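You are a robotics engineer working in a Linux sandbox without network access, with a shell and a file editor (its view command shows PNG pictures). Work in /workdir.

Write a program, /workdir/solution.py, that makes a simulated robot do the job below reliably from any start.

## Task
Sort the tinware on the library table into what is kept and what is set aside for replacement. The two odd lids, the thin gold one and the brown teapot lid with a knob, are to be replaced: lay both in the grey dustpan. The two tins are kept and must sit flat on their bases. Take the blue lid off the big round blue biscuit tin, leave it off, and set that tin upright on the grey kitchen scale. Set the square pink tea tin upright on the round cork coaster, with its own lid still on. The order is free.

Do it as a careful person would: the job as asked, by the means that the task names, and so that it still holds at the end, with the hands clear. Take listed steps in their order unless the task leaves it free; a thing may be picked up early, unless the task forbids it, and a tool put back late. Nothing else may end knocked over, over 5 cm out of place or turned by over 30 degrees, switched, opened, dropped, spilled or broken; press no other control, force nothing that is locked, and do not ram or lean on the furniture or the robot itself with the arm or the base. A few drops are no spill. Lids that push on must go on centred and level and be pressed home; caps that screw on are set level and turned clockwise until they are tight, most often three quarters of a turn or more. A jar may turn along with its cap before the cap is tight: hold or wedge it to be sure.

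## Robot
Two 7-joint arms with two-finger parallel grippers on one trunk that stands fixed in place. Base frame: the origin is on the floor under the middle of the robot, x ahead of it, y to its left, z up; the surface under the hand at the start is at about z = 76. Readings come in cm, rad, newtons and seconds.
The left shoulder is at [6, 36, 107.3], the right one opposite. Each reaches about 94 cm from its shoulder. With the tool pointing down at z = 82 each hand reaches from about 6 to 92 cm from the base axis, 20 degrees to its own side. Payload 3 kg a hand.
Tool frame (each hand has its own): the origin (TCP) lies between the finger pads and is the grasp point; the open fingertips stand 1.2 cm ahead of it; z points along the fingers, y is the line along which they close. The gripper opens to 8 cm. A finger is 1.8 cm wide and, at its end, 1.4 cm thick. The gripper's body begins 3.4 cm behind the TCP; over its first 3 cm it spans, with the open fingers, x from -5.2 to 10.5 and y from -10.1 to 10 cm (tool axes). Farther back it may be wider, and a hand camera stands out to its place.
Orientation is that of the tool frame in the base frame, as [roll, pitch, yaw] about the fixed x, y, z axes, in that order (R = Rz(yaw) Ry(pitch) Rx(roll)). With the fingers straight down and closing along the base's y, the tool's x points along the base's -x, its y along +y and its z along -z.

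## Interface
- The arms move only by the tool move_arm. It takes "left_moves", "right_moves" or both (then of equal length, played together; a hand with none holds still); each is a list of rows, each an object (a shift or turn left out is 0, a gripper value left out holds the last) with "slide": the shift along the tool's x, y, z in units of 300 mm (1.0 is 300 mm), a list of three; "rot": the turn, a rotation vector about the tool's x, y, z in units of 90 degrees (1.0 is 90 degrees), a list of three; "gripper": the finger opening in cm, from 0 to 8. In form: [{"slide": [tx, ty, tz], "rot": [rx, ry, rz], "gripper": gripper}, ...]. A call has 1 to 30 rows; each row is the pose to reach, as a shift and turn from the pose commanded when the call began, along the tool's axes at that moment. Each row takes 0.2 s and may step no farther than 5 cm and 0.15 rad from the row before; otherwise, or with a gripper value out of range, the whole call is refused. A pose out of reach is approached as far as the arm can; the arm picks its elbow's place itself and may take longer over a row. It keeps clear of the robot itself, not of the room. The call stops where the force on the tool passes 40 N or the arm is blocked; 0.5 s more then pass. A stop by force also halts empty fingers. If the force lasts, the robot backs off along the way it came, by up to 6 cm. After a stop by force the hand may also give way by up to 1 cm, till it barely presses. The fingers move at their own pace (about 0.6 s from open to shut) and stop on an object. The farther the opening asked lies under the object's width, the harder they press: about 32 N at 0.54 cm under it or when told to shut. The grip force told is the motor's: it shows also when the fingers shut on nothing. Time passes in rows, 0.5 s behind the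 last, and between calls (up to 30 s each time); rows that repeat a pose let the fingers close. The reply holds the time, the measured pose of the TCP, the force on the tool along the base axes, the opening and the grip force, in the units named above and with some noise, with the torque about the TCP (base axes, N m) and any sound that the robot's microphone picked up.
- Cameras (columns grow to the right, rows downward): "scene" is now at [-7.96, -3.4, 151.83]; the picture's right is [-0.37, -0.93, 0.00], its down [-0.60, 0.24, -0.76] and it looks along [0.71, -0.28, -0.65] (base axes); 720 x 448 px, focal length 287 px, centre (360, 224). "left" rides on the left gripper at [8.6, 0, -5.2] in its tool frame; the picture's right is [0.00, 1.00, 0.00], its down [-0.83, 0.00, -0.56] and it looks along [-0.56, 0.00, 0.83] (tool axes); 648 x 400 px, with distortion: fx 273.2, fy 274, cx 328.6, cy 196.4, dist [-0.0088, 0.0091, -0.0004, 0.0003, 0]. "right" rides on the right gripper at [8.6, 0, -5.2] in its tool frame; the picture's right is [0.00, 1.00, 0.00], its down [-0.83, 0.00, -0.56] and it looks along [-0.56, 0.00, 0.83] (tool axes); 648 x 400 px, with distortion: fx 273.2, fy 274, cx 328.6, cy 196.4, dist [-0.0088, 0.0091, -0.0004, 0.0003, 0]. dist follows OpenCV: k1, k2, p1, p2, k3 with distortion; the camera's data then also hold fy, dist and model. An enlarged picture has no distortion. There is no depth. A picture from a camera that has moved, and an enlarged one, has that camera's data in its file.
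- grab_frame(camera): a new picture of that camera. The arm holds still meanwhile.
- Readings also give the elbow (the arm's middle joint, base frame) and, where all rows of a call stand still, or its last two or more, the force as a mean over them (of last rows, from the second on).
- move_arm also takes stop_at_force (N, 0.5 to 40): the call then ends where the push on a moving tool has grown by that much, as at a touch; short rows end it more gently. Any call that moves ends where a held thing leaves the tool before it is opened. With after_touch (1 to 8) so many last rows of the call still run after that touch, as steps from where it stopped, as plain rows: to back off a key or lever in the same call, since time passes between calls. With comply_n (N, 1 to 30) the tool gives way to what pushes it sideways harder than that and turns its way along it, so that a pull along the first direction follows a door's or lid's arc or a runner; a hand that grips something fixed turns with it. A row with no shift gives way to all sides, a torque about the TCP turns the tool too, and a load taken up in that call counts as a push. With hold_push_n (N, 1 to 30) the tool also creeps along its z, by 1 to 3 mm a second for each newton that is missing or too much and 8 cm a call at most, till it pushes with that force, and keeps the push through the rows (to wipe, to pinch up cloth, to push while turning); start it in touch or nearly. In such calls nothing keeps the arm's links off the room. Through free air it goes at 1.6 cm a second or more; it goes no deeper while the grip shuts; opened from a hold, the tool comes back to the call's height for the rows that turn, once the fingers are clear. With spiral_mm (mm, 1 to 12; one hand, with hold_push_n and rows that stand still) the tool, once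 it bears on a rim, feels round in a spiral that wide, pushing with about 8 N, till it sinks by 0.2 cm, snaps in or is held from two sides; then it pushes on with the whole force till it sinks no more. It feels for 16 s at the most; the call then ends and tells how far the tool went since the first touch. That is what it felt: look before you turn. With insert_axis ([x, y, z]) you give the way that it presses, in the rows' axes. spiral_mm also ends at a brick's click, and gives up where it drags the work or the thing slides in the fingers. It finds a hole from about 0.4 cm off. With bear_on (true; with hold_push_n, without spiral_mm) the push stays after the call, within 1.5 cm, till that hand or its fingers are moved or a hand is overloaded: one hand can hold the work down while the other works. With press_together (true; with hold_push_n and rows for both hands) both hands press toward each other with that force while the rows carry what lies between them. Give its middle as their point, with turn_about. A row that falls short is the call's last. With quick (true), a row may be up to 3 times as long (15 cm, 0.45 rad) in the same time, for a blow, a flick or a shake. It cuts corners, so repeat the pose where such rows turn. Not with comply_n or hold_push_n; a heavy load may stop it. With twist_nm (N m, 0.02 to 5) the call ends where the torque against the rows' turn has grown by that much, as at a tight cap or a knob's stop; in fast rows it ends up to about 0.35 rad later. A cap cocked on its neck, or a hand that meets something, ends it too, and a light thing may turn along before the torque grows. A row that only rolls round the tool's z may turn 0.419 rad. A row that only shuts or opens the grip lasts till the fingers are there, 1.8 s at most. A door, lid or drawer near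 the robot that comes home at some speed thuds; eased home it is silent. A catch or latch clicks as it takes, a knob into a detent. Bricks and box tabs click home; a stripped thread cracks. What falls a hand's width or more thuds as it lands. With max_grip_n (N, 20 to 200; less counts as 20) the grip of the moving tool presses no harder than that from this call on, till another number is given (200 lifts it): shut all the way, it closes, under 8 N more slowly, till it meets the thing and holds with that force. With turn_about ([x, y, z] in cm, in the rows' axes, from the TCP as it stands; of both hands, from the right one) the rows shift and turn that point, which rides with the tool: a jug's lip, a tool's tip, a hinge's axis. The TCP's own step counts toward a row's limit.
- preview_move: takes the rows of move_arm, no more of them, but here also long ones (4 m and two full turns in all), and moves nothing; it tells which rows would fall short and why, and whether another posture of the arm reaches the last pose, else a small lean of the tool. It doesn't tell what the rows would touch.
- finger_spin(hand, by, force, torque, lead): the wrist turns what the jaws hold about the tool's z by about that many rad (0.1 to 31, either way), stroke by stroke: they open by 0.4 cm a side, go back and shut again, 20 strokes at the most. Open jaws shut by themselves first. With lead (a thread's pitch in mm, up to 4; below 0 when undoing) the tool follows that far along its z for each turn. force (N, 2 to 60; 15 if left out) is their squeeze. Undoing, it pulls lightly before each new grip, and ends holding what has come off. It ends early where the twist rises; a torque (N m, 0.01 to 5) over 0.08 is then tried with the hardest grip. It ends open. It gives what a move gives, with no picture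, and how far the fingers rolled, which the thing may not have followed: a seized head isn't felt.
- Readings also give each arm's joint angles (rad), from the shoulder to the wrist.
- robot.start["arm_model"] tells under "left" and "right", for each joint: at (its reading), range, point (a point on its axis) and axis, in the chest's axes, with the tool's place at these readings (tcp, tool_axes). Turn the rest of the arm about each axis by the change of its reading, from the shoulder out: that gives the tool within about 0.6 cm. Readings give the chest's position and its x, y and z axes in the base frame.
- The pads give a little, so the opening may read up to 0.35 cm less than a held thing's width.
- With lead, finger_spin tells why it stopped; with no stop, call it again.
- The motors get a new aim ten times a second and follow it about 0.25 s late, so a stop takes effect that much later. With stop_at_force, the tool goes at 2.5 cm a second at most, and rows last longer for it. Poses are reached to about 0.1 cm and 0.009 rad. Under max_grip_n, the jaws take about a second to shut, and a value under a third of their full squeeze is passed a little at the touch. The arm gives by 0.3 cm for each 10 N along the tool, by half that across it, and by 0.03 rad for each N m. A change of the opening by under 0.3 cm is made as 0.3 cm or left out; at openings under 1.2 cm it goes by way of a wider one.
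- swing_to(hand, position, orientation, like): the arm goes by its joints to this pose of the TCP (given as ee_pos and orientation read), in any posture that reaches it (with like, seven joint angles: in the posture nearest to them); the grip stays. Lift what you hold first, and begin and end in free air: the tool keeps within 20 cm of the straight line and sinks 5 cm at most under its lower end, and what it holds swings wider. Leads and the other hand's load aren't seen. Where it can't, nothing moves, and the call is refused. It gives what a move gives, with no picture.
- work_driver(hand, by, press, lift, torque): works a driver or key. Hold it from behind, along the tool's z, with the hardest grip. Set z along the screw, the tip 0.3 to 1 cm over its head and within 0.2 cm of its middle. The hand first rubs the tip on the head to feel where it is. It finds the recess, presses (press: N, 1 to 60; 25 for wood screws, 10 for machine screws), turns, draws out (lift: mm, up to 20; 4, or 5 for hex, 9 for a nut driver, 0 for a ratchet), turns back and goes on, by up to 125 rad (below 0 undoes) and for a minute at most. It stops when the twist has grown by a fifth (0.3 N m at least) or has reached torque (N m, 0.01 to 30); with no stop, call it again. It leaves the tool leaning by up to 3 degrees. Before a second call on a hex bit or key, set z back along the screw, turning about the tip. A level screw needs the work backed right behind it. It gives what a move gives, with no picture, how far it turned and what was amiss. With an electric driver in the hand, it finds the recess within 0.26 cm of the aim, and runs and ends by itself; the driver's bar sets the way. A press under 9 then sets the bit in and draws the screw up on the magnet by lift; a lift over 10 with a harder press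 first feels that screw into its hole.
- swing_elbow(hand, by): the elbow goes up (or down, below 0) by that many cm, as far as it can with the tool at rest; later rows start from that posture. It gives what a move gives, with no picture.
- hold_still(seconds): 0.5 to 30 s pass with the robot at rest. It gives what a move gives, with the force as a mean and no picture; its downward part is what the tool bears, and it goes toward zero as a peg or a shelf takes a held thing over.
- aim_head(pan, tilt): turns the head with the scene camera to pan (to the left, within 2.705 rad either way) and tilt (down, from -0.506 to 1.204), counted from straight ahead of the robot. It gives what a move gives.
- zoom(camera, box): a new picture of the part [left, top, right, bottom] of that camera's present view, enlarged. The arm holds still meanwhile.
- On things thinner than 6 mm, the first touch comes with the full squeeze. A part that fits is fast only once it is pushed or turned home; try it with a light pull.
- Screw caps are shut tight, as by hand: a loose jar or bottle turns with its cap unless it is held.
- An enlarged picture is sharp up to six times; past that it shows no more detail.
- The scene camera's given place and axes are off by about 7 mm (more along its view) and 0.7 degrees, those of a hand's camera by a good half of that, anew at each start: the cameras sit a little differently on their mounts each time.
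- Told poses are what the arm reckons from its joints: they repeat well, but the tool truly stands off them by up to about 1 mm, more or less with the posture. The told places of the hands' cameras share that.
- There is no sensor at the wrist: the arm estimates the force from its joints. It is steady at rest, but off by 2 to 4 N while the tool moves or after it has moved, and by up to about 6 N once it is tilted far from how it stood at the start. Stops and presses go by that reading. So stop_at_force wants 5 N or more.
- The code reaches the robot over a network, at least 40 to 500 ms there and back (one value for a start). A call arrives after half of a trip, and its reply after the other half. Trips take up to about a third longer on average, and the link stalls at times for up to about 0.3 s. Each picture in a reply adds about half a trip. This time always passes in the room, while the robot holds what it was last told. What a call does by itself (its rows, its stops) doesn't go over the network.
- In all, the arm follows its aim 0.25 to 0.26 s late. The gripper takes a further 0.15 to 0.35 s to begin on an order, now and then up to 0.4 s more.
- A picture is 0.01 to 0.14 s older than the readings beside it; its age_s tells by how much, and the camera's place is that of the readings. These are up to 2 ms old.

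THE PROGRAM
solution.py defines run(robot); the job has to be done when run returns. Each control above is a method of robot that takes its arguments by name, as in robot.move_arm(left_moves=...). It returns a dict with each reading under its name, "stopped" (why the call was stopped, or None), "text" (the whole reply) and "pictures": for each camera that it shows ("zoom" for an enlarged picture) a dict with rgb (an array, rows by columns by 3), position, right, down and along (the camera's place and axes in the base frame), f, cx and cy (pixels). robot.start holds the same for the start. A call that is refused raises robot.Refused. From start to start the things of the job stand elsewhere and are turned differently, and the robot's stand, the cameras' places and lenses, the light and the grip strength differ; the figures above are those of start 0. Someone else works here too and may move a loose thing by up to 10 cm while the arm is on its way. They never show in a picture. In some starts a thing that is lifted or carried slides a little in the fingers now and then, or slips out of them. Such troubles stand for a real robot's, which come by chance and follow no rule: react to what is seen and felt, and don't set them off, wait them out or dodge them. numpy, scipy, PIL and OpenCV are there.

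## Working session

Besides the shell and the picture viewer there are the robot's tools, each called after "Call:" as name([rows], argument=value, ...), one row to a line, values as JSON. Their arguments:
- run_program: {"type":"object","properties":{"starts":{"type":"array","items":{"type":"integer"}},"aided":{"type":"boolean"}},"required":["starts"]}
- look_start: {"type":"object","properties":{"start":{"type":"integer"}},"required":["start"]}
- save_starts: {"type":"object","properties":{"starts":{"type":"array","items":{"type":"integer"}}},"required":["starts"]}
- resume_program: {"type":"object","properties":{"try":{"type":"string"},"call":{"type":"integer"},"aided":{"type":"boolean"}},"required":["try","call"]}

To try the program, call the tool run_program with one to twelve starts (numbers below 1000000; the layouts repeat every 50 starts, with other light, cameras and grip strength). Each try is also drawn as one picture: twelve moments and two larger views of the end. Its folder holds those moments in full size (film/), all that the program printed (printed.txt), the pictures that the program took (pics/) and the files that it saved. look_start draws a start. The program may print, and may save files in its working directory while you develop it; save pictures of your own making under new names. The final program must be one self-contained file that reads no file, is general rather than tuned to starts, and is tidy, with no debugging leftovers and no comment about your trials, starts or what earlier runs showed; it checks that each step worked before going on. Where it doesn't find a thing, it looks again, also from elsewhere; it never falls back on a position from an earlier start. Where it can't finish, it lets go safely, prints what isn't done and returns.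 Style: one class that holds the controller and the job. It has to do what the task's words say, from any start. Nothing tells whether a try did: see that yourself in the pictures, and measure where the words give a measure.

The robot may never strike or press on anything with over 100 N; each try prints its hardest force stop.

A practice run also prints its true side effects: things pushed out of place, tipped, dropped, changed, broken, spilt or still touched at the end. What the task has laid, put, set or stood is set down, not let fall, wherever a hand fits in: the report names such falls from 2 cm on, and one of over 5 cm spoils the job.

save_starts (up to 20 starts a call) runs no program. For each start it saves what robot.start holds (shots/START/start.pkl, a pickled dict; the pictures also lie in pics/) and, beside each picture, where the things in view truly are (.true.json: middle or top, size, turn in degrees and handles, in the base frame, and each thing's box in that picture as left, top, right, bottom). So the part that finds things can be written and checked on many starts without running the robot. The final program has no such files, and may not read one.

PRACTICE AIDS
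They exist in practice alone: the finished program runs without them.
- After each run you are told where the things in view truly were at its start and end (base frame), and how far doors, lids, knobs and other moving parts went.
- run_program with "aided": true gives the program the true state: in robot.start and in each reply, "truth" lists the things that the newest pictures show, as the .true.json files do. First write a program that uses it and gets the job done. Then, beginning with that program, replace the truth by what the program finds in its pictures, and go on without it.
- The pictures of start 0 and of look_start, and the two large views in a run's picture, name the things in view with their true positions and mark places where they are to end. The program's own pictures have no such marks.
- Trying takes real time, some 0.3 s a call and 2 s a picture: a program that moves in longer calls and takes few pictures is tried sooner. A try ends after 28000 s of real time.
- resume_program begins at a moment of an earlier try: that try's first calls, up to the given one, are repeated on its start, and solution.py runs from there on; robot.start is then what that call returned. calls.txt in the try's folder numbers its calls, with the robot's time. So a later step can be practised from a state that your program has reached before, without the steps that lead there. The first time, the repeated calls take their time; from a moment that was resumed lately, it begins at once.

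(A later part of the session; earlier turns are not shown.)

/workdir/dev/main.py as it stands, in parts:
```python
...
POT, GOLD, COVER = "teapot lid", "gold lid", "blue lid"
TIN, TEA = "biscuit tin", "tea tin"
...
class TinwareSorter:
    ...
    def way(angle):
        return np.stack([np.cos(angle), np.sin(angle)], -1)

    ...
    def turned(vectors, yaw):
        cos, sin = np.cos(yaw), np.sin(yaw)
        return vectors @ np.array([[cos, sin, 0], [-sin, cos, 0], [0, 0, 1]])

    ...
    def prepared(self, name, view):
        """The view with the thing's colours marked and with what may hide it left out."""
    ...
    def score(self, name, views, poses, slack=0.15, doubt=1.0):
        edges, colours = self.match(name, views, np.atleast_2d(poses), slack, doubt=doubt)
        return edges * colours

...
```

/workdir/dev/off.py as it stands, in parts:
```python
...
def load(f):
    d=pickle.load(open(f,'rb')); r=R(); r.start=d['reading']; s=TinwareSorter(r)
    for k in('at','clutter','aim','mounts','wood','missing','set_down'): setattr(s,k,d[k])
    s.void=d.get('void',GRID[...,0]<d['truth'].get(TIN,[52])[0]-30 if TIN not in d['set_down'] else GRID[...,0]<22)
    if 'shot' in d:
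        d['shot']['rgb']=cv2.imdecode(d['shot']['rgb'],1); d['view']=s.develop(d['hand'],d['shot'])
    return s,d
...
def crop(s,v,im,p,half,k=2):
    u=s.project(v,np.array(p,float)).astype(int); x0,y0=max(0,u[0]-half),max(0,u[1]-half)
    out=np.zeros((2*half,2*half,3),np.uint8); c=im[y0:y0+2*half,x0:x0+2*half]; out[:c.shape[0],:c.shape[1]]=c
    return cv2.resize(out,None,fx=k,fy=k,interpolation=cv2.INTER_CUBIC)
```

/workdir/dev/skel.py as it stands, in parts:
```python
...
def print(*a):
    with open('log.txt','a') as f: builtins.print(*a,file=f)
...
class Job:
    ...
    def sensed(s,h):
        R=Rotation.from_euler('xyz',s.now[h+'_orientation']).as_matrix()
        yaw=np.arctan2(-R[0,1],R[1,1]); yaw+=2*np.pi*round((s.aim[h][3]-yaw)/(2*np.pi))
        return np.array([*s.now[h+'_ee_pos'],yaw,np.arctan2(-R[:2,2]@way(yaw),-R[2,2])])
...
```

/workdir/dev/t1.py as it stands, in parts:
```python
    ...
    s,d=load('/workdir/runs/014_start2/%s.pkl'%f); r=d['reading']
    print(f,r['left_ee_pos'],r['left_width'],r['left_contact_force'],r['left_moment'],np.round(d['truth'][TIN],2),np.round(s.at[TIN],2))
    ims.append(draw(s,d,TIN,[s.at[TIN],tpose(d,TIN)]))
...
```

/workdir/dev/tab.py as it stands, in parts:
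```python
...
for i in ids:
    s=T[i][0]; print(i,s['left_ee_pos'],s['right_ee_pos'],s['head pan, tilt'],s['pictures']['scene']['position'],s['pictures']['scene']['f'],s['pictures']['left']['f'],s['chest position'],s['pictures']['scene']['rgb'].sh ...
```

View /workdir/dev/m1.png

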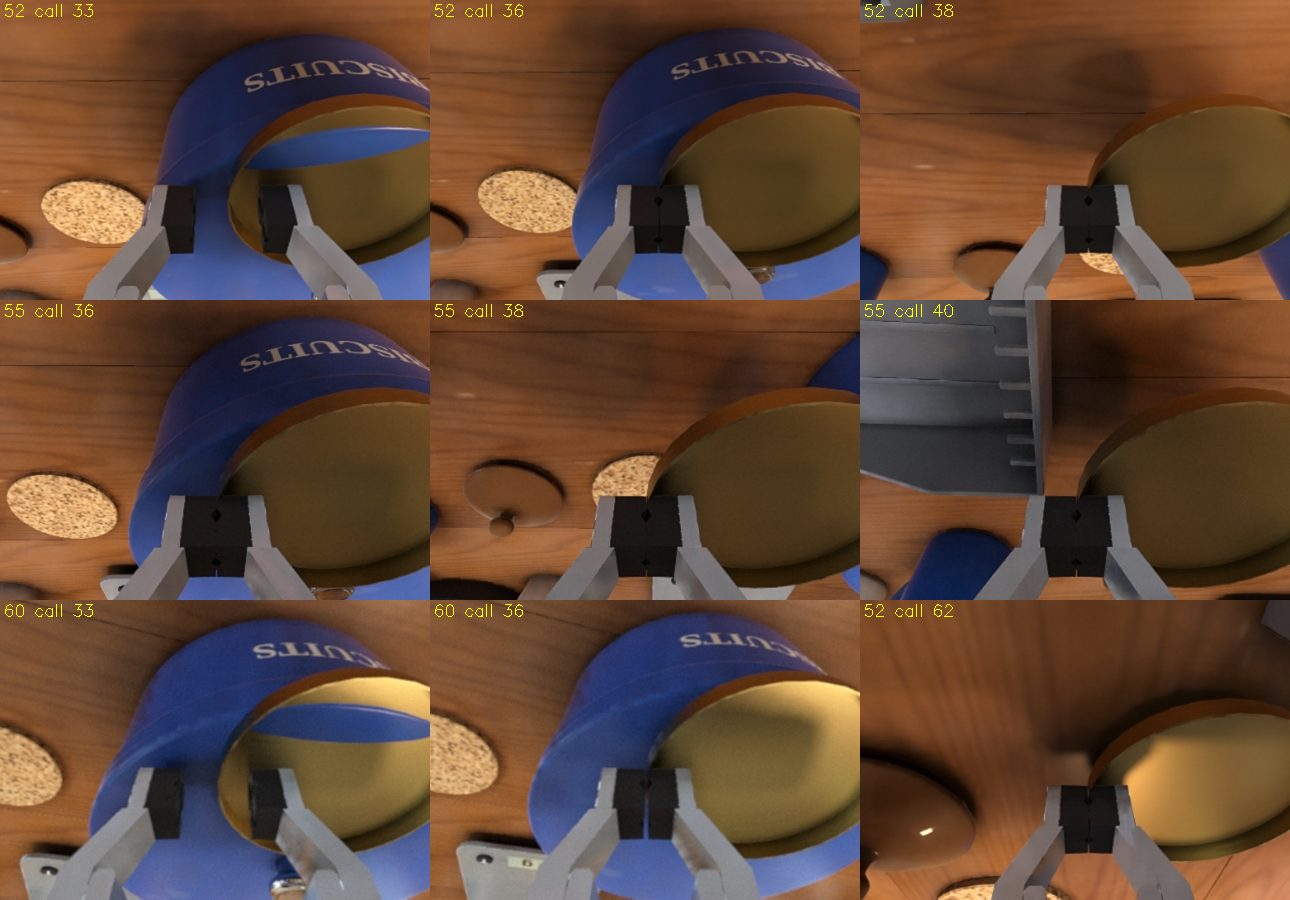

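```bash
cd /workdir; python3 - <<'E'
import pickle,cv2,numpy as np,glob,sys
sys.path.insert(0,'dev')
from off import *
ims=[]
for n in (105,108,110,112,114,118):
    s,d=load('runs/025_start66/view_%03d.pkl'%n)
    a=d['shot']['rgb'][:,:,::-1].copy(); cv2.putText(a,'call %d'%n,(3,16),0,0.55,(0,255,255),1); ims.append(cv2.resize(a,None,fx=.66,fy=.66,interpolation=cv2.INTER_AREA))
    r=d['reading']; print(n,np.round(d['truth'][TIN],2),r['left_ee_pos'],r['left_width'],r['left_grip_force'],r['left_contact_force'],r['left_moment'],r['time'])
cv2.imwrite('dev/m1.png',np.vstack([np.hstack(ims[:3]),np.hstack(ims[3:])]))
E
grep -h -A12 "^plan biscuit tin {" runs/02[135]_*/log.txt | grep "in_hand True w 0.[2-9]" | sed -E 's/.* w ([0-9.]+) f ([0-9.]+) \[([^,]*), [^,]*, ([^]]*)\] \(\[[^,]*, [^,]*, ([^]]*)\](.*)\) shows ([0-9.]+).*/\1 \4 \5 \6/' | sed "s/'tilt',//; s/,//g" | awk '{k=sprintf("z%.1f tilt%d",$2,$4); c[k]++; e[k]+=$3} END{for(k in c) printf "%s n=%d err=%.2f\n",k,c[k],e[k]/c[k]}' | sort
```

```text
105 [57.   10.   76.   -1.57  0.  ] [48.82, 14.69, 82.21] 3.2 0.1 [-0.2, -0.5, 0.1] [-0.14, -0.02, -0.13] 231.0
108 [56.6   9.3  78.8  -1.66  1.  ] [48.78, 14.63, 85.2] 0.29 34.4 [0.2, -0.8, -7.1] [0.33, 0.43, -0.27] 235.2
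110 [63.4   7.5  75.7  -1.66  5.  ] [55.93, 12.71, 86.9] 0.26 33.9 [-1.6, -0.3, -4.4] [-0.05, 0.09, -0.3] 238.3
112 [71.3   5.1  75.4  -1.68 13.  ] [64.74, 10.29, 89.43] 0.29 34.1 [-5.3, 1.5, -1.1] [-0.23, 0.01, -0.41] 241.8
114 [79.3   2.3  75.8  -1.68 21.  ] [73.64, 7.75, 91.31] 0.32 33.7 [-3.5, 0.6, -0.4] [-0.19, 0.15, -0.35] 245.3
118 [76.2   3.7  75.5  -1.68  6.  ] [68.98, 9.47, 86.93] 0.26 34.4 [-0.6, -1.2, -1.0] [0.2, 0.01, -0.3] 250.1
z5.9 tilt0 n=5 err=0.38
z5.9 tilt1 n=10 err=0.62
z5.9 tilt2 n=3 err=1.06
z6.0 tilt0 n=1 err=0.33
z6.0 tilt1 n=18 err=0.53
z6.0 tilt2 n=3 err=0.87
z6.1 tilt0 n=2 err=0.30
z6.1 tilt1 n=33 err=0.43
z6.1 tilt2 n=4 err=0.81
z6.1 tilt6 n=1 err=5.33
z6.2 tilt0 n=7 err=0.09
z6.2 tilt1 n=21 err=0.34
z6.2 tilt20 n=1 err=9.25
z6.2 tilt21 n=1 err=9.31
z6.3 tilt0 n=5 err=0.07
z6.3 tilt1 n=19 err=0.28
z6.4 tilt0 n=1 err=-0.01
z6.4 tilt1 n=12 err=0.23
z6.5 tilt0 n=8 err=-0.05
z6.5 tilt1 n=5 err=0.08
z6.6 tilt0 n=2 err=-0.18
z6.6 tilt1 n=4 err=-0.08
z7.3 tilt0 n=1 err=0.13
z7.3 tilt1 n=1 err=0.43
z7.4 tilt0 n=4 err=0.13
z7.5 tilt5 n=1 err=3.70
z8.6 tilt13 n=1 err=5.43
```

View /workdir/dev/m1.png

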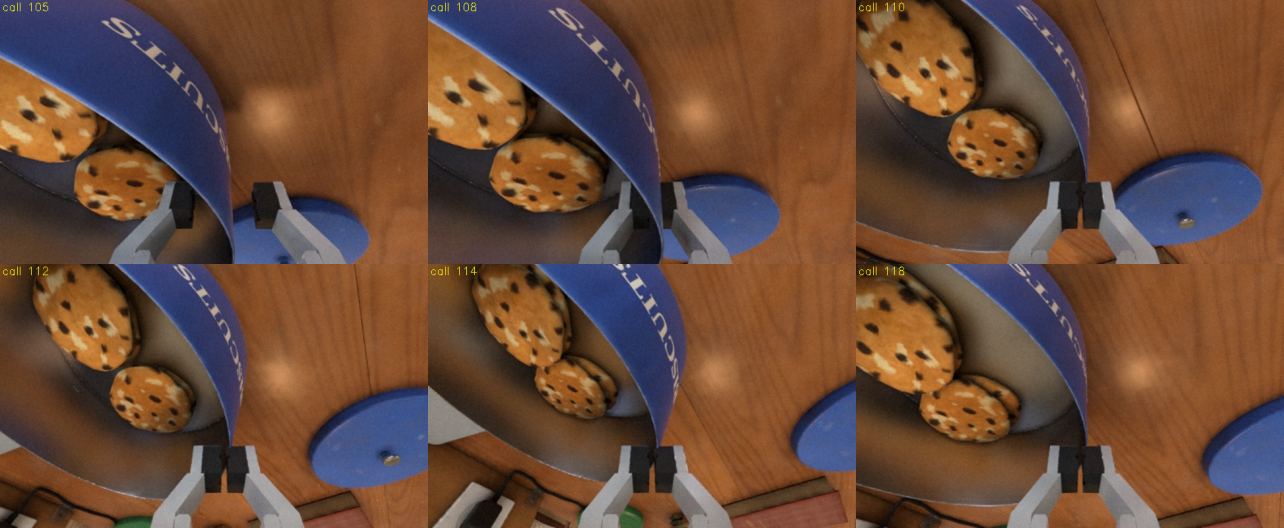

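```bash
cd /workdir; python3 dev/sum.py 022 | grep -v "^   FIND.*\(left\|right\) False" | cut -c1-170 | head -70
```

```text
== 022_start11
   INJECT drop at [49.59, 0.73, 86.2, -0.61, -0.0] call 39
   in_hand False w 0.0 f 22.1 [0.1, 4.35, 1.6] ([-0.17, 0.17, 8.56],)  call 39
   FIND gold lid scene False 0.01 ([-1.93, 17.0, 10.05],) call 44 survey
   INJECT drop at [38.32, -18.81, 81.2, -0.63, 0.0] call 89
   in_hand False w 1.86 f 30.5 [0.0, 0.0, 3.6]   call 89
   approach False ([-0.02, -0.63, 0.1], 'tilt', 6.0) shows 0.59 0.60 0.12 call 103
   INJECT drop at [51.16, 18.42, 89.9, 0.0, 0.0] call 122
   in_hand False w 0.0 f 22.9 [0.0, 0.0, 3.2]   call 122
   FIND blue lid left True 0.56 ([0.27, -1.04, 2.2], 'tilt', 11.0) call 131 approach blue lid
   approach True ([0.02, -0.34, 2.28], 'tilt', 11.0) shows 0.92 0.89 0.74 call 138
   INJECT drop at [46.22, 16.26, 86.32, -1.83, -0.0] call 165
   in_hand False w 0.0 f 24.1 [0.8, -9.44, 6.0] ([0.28, 0.27, 4.3],)  call 165
   INJECT drop at [52.55, -2.77, 86.3, -0.8, 0.0] call 218
   in_hand False w 7.35 f 30.2 [0.1, 0.0, 8.8] ([0.03, -0.01, 0.46],)  call 218
   STOP left at [52.6, -2.85, 86.08, -0.8, 0.0] to [52.55, -2.77, 84.7, -0.8, 0.0] row 4 the force on the tool changed by as much as was asked call 220 held tea tin
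   FIND tea tin scene False -0.00 ([8.23, -64.99, -22.79], 'yaw', 26.0, 'tilt', 6.0) call 225 survey
   survey t=528 call 246 tea tin -0.00, biscuit tin 0.89, blue lid 0.92, dustpan 0.73, scale 0.46, gold lid 0.92, teapot lid 0.79, coaster 0.91, tea tin -0.00, tea tin 0.
   !! moved tea tin [37.4, 62.5, 99.8, -1.27, 6.0] [38.0, -18.5, 83.7, -1.57, 6.0] call 249 approach teapot lid
   approach False ([0.11, -0.16, 0.1], 'tilt', 6.0)  call 250
   !! moved tea tin [38.0, -18.5, 83.7, -1.57, 6.0] [37.5, 62.5, 99.8, -1.27, 6.0] call 251 survey
   FIND tea tin scene False -0.00 ([8.03, -64.99, -22.89], 'yaw', 26.0, 'tilt', 6.0) call 253 survey
   survey t=547 call 253 tea tin -0.00, biscuit tin 0.89, blue lid 0.92, dustpan 0.73, scale 0.46, gold lid 0.92, teapot lid 0.79, coaster 0.91 {'tea tin'}
   !! moved tea tin [37.5, 62.5, 99.8, -1.27, 6.0] [38.7, -18.7, 83.6, -2.88, 6.0] call 256 approach teapot lid
   approach False ([0.11, -0.13, 0.1], 'tilt', 6.0)  call 257
   !! moved tea tin [38.7, -18.6, 83.6, -2.88, 6.0] [37.5, 62.5, 99.8, -1.27, 6.0] call 258 survey
   FIND tea tin scene False -0.00 ([8.03, -64.99, -22.99], 'yaw', 26.0, 'tilt', 6.0) call 260 survey
   survey t=569 call 260 tea tin -0.00, biscuit tin 0.89, blue lid 0.92, dustpan 0.73, scale 0.46, gold lid 0.92, teapot lid 0.79, coaster 0.91 {'tea tin'}
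   !! moved tea tin [37.5, 62.5, 99.9, -1.27, 6.0] [38.8, -19.4, 83.6, 2.36, 6.0] call 263 approach teapot lid
   approach False ([0.11, -0.14, 0.1], 'tilt', 6.0)  call 264
   !! moved tea tin [38.8, -19.4, 83.6, 2.36, 6.0] [37.4, 62.5, 99.9, -1.27, 6.0] call 265 survey
   FIND tea tin scene False -0.00 ([8.13, -64.99, -22.99], 'yaw', 26.0, 'tilt', 6.0) call 267 survey
   survey t=591 call 267 tea tin -0.00, biscuit tin 0.89, blue lid 0.92, dustpan 0.73, scale 0.46, gold lid 0.92, teapot lid 0.79, coaster 0.91 {'tea tin'}
   FIND tea tin scene False -0.00 ([8.03, -64.99, -22.89], 'yaw', 26.0, 'tilt', 6.0) call 288 survey
   survey t=631 call 288 tea tin -0.00, biscuit tin 0.89, blue lid 0.91, dustpan 0.85, scale 0.46, gold lid 0.92, teapot lid 0.94, coaster 0.92 {'tea tin'}
   END gold [0.6, -4.8] z76.3 teapot [0.5, 5.5] z76.3 blue [-32.7, -41.7] z76.0 biscuit [0.4, 0.5] z77.8 tea [66.5, 18.6] z99.8 t6 tealid [0.1, -0.5, 9.7]
   plans gold:l1 gold:l11 teapot:l1 teapot:l1 blue:l0 blue:l0 biscuit:l3 biscuit:l3 tea:l-0 teapot:l1 teapot:l1 teapot:l2 teapot:r6 | touches 0.42 0.05 -0.11 -0.13 0.36 0
== 022_start12
   FIND coaster scene False 0.00 n/a call 22 survey
   INJECT drop at [38.18, 0.06, 85.2, -0.82, -0.0] call 46
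   in_hand False w 0.0 f 28.3 [0.0, 4.35, 1.6] ([-0.11, 0.01, 7.63],)  call 46
   FIND coaster scene False 0.03 ([-0.23, -0.04, 0.0],) call 51 survey
   FIND coaster scene False 0.04 ([-0.16, -0.06, 0.0],) call 80 survey
   INJECT drop at [38.22, -24.81, 82.34, -0.83, 0.0] call 99
   in_hand False w 0.0 f 28.0 [0.0, 0.0, 3.6]   call 99
   FIND coaster scene False 0.04 ([-0.17, -0.05, 0.0],) call 105 survey
   FIND coaster scene False 0.04 ([-0.14, -0.05, 0.0],) call 129 survey
   INJECT drop at [61.73, 48.83, 89.9, 0.0, -0.0] call 149
   in_hand False w 0.0 f 27.7 [0.0, 0.0, 3.2]   call 149
   FIND coaster scene False 0.03 ([-0.17, -0.1, 0.0],) call 154 survey
   FIND coaster scene False 0.04 ([-0.17, -0.04, 0.0],) call 179 survey
   INJECT drop at [52.55, 34.91, 84.99, 1.05, -0.0] call 197
   in_hand False w 0.27 f 36.0 [0.8, 9.44, 6.0] ([-0.12, -0.14, 2.95],)  call 197
   FIND biscuit tin scene True 0.84 ([-3.06, -1.17, 3.07],) call 202 survey
   FIND coaster scene False 0.04 ([-0.18, -0.05, 0.0],) call 202 survey
   approach False ([-0.1, 0.08, 0.0],)  call 209
   FIND coaster scene False 0.04 ([-0.15, -0.07, 0.0],) call 212 survey
   INJECT drop at [50.96, 0.0, 85.5, -0.17, 0.0] call 231
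   in_hand False w 7.36 f 36.1 [0.1, 0.0, 8.6] ([-0.25, 0.06, 0.66],)  call 231
   FIND coaster scene False 0.04 ([-0.15, -0.05, 0.0],) call 238 survey
   END gold [0.4, -5.3] z76.3 teapot [0.5, 5.2] z76.3 blue [-34.2, -27.2] z76.0 biscuit [0.4, 0.9] z77.8 tea [-0.0, 0.2] z76.6 tealid [0.0, 0.0, 9.8]
   plans gold:l1 gold:r2 teapot:l1 teapot:l1 blue:l0 blue:l2 biscuit:l3 biscuit:l3 tea:l0 tea:r1 biscuit:l4 | touches 0.43 0.03 -0.02 0.01 -0.12 -0.17 -0.06 0.07 0.16 | p
== 022_start15
   INJECT drop at [55.82, -16.23, 82.04, -0.85, 0.0] call 43
   in_hand False w 0.0 f 33.9 [0.1, 4.35, 1.6] ([-0.21, -0.26, 4.55], 'tilt', 10.0)  call 43
   INJECT drop at [56.56, -8.86, 80.81, -0.52, 0.0] call 90
   in_hand False w 1.84 f 44.2 [0.0, 0.0, 3.6]   call 90
   INJECT drop at [59.19, 25.28, 89.9, -0.26, -0.0] call 132
   in_hand False w 0.0 f 30.0 [0.0, 0.0, 3.2]   call 132
   approach True ([-0.13, -0.28, 2.94], 'tilt', 12.0) shows 0.93 0.91 0.76 call 148
```

```bash
cd /workdir; python3 - <<'E'
import pickle,cv2,numpy as np,glob,sys
sys.path.insert(0,'dev')
from off import *
ims=[]
for run,name,ns in (('025_start52',GOLD,(70,)),('025_start55',GOLD,(48,60)),('025_start60',POT,(110,113)),('022_start17',POT,None)):
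    fs=['runs/%s/view_%03d.pkl'%(run,n) for n in ns] if ns else [f for f in sorted(glob.glob('runs/%s/view_*.pkl'%run)) if pickle.load(open(f,'rb'))['tag']=='survey' and pickle.load(open(f,'rb'))['truth'][POT][4]>50][:1]
    for f in fs:
        s,d=load(f); a=d['shot']['rgb'][:,:,::-1].copy(); t=d['truth'][name]
        c=crop(s,d['view'],a,[t[0],t[1],79],70,3); cv2.putText(c,f[5:],(3,16),0,0.5,(0,255,255),1); ims.append(c); print(f,np.round(t,1))
while len(ims)%3: ims.append(0*ims[0])
cv2.imwrite('dev/m1.png',np.vstack([np.hstack(ims[:3]),np.hstack(ims[3:])]))
E
```

```text
runs/025_start52/view_070.pkl [ 48.4 -32.3  76.2  -1.7  33. ]
runs/025_start55/view_048.pkl [ 44.8 -12.8  75.9  -1.6  36. ]
runs/025_start55/view_060.pkl [ 44.8 -12.8  75.9  -1.6  36. ]
runs/025_start60/view_110.pkl [ 51.6 -23.4  74.1  -0.7  66. ]
runs/025_start60/view_113.pkl [ 51.6 -23.4  74.1  -0.7  66. ]
runs/022_start17/view_075.pkl [ 56.8 -29.3  74.1   1.2  61. ]
```

View /workdir/dev/m1.png

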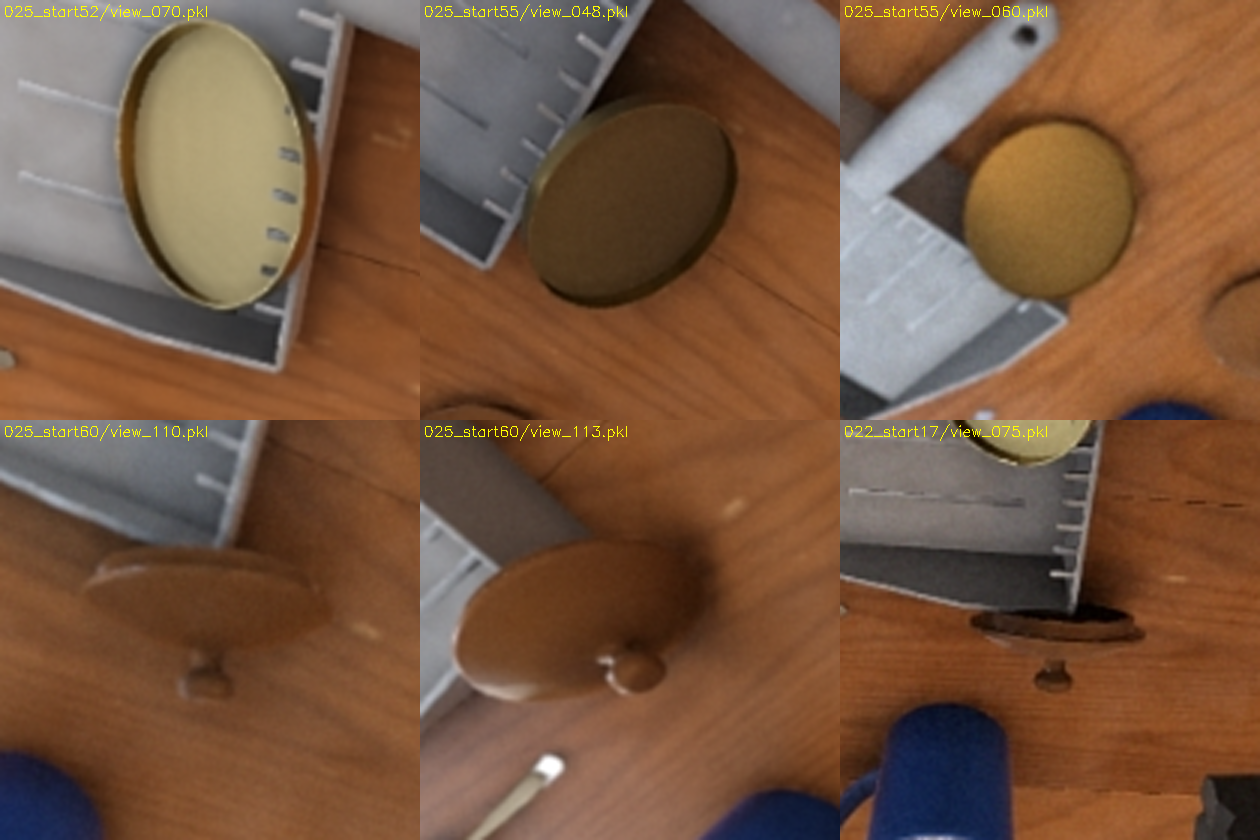

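```bash
cd /workdir; cat > dev/t_droop.py <<'E'
import sys,time; sys.path.insert(0,'/workdir/dev')
from off import *
fs=['runs/025_start66/view_%03d.pkl'%n for n in (108,110,112,114,118,120)]
allf=[f for f in sorted(glob.glob('runs/02[135]_*/view_*.pkl')) if '025_start66' not in f]
k=0
for f in allf:
    d=pickle.load(open(f,'rb'))
    if d['tag']=='held biscuit tin' and 0.12<d['reading'][d['hand']+'_width']<1.2:
        k+=1
        if k%9==0 or d['truth'][TIN][4]>1: fs.append(f)
for f in fs:
    s,d=load(f); h=d['hand']; here=s.sensed(h); t=d['truth'][TIN]
    sg=np.sign((here[:2]-t[:2])@s.way(here[3]+np.pi/2))
    a,dn,dr=(x.ravel() for x in np.meshgrid(np.arange(-2.4,2.5,0.2),np.arange(-0.3,3.6,0.15),(0,0.04,0.1,0.17,0.25,0.35)))
    off=np.c_[a,sg*np.sqrt(9.47**2-a*a),6.2+dn]
    lean=np.outer(dr*sg,s.way(here[3]))
    P=np.c_[here[:3]-Rotation.from_rotvec(np.c_[lean,0*dr]).apply(s.turned(off,here[3])),0*dr,lean]
    v=s.prepared(TIN,d['view']); sc=s.score(TIN,[v],P,0.1,0.1)
    def best(m):
        i=np.where(m,sc,-1).argmax(); return '%.2f (a%.1f d%.1f dr%.2f)'%(sc[i],a[i],dn[i],dr[i])
    print(f[5:].replace('_start','/').replace('view_',''),'tilt',t[4],'good',best((dn<1.6)&(dr<0.05)),'bad',best(~((dn<1.6)&(dr<0.05))&((dn>2)|(dr>.15))),'level',best(dr==0))
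E
python3 dev/t_droop.py
```

```text
025/66/108.pkl tilt 1.0 good 0.68 (a0.4 d0.0 dr0.04) bad 0.46 (a0.2 d2.2 dr0.00) level 0.66 (a0.8 d-0.3 dr0.00)
025/66/110.pkl tilt 5.0 good 0.65 (a1.6 d1.5 dr0.04) bad 0.77 (a0.8 d2.7 dr0.10) level 0.61 (a1.0 d2.7 dr0.00)
025/66/112.pkl tilt 13.0 good 0.49 (a1.6 d1.5 dr0.00) bad 0.75 (a0.6 d3.0 dr0.25) level 0.56 (a1.2 d2.4 dr0.00)
025/66/114.pkl tilt 21.0 good 0.53 (a1.6 d1.3 dr0.04) bad 0.50 (a0.0 d3.0 dr0.35) level 0.48 (a2.2 d0.0 dr0.00)
025/66/118.pkl tilt 6.0 good 0.62 (a1.8 d1.0 dr0.04) bad 0.64 (a1.0 d2.6 dr0.10) level 0.58 (a1.0 d2.6 dr0.00)
025/66/120.pkl tilt 5.0 good 0.66 (a1.6 d1.5 dr0.04) bad 0.76 (a0.6 d3.1 dr0.10) level 0.60 (a1.0 d3.0 dr0.00)
021/14/113.pkl tilt 1.0 good 0.71 (a-0.4 d0.0 dr0.00) bad 0.48 (a-1.2 d2.1 dr0.00) level 0.71 (a-0.4 d0.0 dr0.00)
021/2/107.pkl tilt 2.0 good 0.66 (a0.8 d0.0 dr0.04) bad 0.52 (a0.4 d3.3 dr0.00) level 0.63 (a1.0 d-0.1 dr0.00)
021/2/109.pkl tilt 2.0 good 0.67 (a0.8 d0.0 dr0.04) bad 0.51 (a0.4 d3.3 dr0.00) level 0.63 (a1.2 d-0.3 dr0.00)
021/2/111.pkl tilt 2.0 good 0.66 (a0.8 d0.1 dr0.04) bad 0.48 (a0.4 d3.1 dr0.00) level 0.62 (a1.2 d-0.1 dr0.00)
021/2/113.pkl tilt 2.0 good 0.67 (a0.8 d0.1 dr0.04) bad 0.52 (a1.2 d3.1 dr0.00) level 0.63 (a1.0 d0.0 dr0.00)
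021/2/115.pkl tilt 2.0 good 0.59 (a0.8 d0.0 dr0.04) bad 0.48 (a2.0 d2.9 dr0.00) level 0.55 (a1.0 d0.0 dr0.00)
021/5/107.pkl tilt 1.0 good 0.69 (a0.8 d0.5 dr0.04) bad 0.52 (a0.6 d3.1 dr0.00) level 0.67 (a1.2 d0.1 dr0.00)
021/8/114.pkl tilt 1.0 good 0.68 (a0.4 d0.3 dr0.04) bad 0.46 (a0.4 d2.2 dr0.00) level 0.65 (a0.6 d0.1 dr0.00)
023/50/110.pkl tilt 1.0 good 0.70 (a0.6 d0.0 dr0.04) bad 0.48 (a0.2 d2.6 dr0.00) level 0.67 (a0.8 d-0.1 dr0.00)
023/51/116.pkl tilt 0.0 good 0.73 (a0.6 d0.3 dr0.04) bad 0.51 (a-1.2 d2.1 dr0.04) level 0.71 (a0.8 d0.1 dr0.00)
023/54/108.pkl tilt 1.0 good 0.68 (a0.6 d0.0 dr0.04) bad 0.48 (a1.2 d2.9 dr0.00) level 0.65 (a0.8 d-0.1 dr0.00)
023/56/115.pkl tilt 1.0 good 0.74 (a-0.6 d0.3 dr0.04) bad 0.49 (a-1.0 d2.1 dr0.00) level 0.73 (a-0.4 d0.1 dr0.00)
023/61/110.pkl tilt 1.0 good 0.68 (a0.2 d0.3 dr0.00) bad 0.46 (a-0.4 d2.2 dr0.00) level 0.68 (a0.2 d0.3 dr0.00)
023/62/119.pkl tilt 1.0 good 0.69 (a0.4 d0.3 dr0.04) bad 0.51 (a0.0 d2.9 dr0.00) level 0.66 (a0.8 d-0.1 dr0.00)
023/65/113.pkl tilt 0.0 good 0.68 (a0.4 d0.3 dr0.04) bad 0.47 (a-0.2 d3.3 dr0.00) level 0.66 (a0.8 d0.0 dr0.00)
023/68/119.pkl tilt 0.0 good 0.70 (a-1.2 d0.0 dr0.04) bad 0.50 (a1.8 d3.0 dr0.00) level 0.70 (a-1.0 d0.0 dr0.00)
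025/107/109.pkl tilt 0.0 good 0.70 (a0.6 d0.3 dr0.04) bad 0.48 (a0.4 d2.1 dr0.00) level 0.68 (a0.8 d0.1 dr0.00)
025/110/118.pkl tilt 1.0 good 0.67 (a0.8 d-0.3 dr0.00) bad 0.49 (a-0.4 d0.3 dr0.17) level 0.67 (a0.8 d-0.3 dr0.00)
025/117/129.pkl tilt 1.0 good 0.74 (a0.6 d0.1 dr0.04) bad 0.52 (a0.4 d2.1 dr0.00) level 0.74 (a0.8 d0.0 dr0.00)
025/52/148.pkl tilt 2.0 good 0.69 (a0.8 d-0.1 dr0.04) bad 0.55 (a0.6 d2.9 dr0.00) level 0.62 (a1.0 d-0.3 dr0.00)
025/52/150.pkl tilt 2.0 good 0.69 (a0.8 d-0.1 dr0.04) bad 0.51 (a-0.2 d0.5 dr0.17) level 0.65 (a1.0 d-0.3 dr0.00)
025/52/152.pkl tilt 2.0 good 0.69 (a0.8 d-0.1 dr0.04) bad 0.48 (a0.6 d2.2 dr0.00) level 0.66 (a1.0 d-0.3 dr0.00)
025/52/154.pkl tilt 2.0 good 0.70 (a1.0 d-0.3 dr0.04) bad 0.55 (a1.4 d2.6 dr0.00) level 0.63 (a1.2 d-0.3 dr0.00)
025/52/156.pkl tilt 2.0 good 0.62 (a0.8 d-0.1 dr0.04) bad 0.48 (a1.0 d2.6 dr0.25) level 0.58 (a1.0 d-0.3 dr0.00)
025/55/135.pkl tilt 1.0 good 0.67 (a1.2 d0.1 dr0.00) bad 0.46 (a0.6 d2.6 dr0.00) level 0.67 (a1.2 d0.1 dr0.00)
025/58/117.pkl tilt 1.0 good 0.70 (a0.4 d0.1 dr0.04) bad 0.49 (a0.2 d2.2 dr0.00) level 0.69 (a0.8 d0.0 dr0.00)
025/60/166.pkl tilt 1.0 good 0.74 (a0.2 d0.1 dr0.04) bad 0.49 (a-0.8 d0.6 dr0.17) level 0.74 (a0.6 d-0.1 dr0.00)
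025/64/115.pkl tilt 1.0 good 0.72 (a-0.6 d-0.1 dr0.04) bad 0.45 (a-1.0 d2.1 dr0.00) level 0.71 (a-0.4 d-0.3 dr0.00)
```

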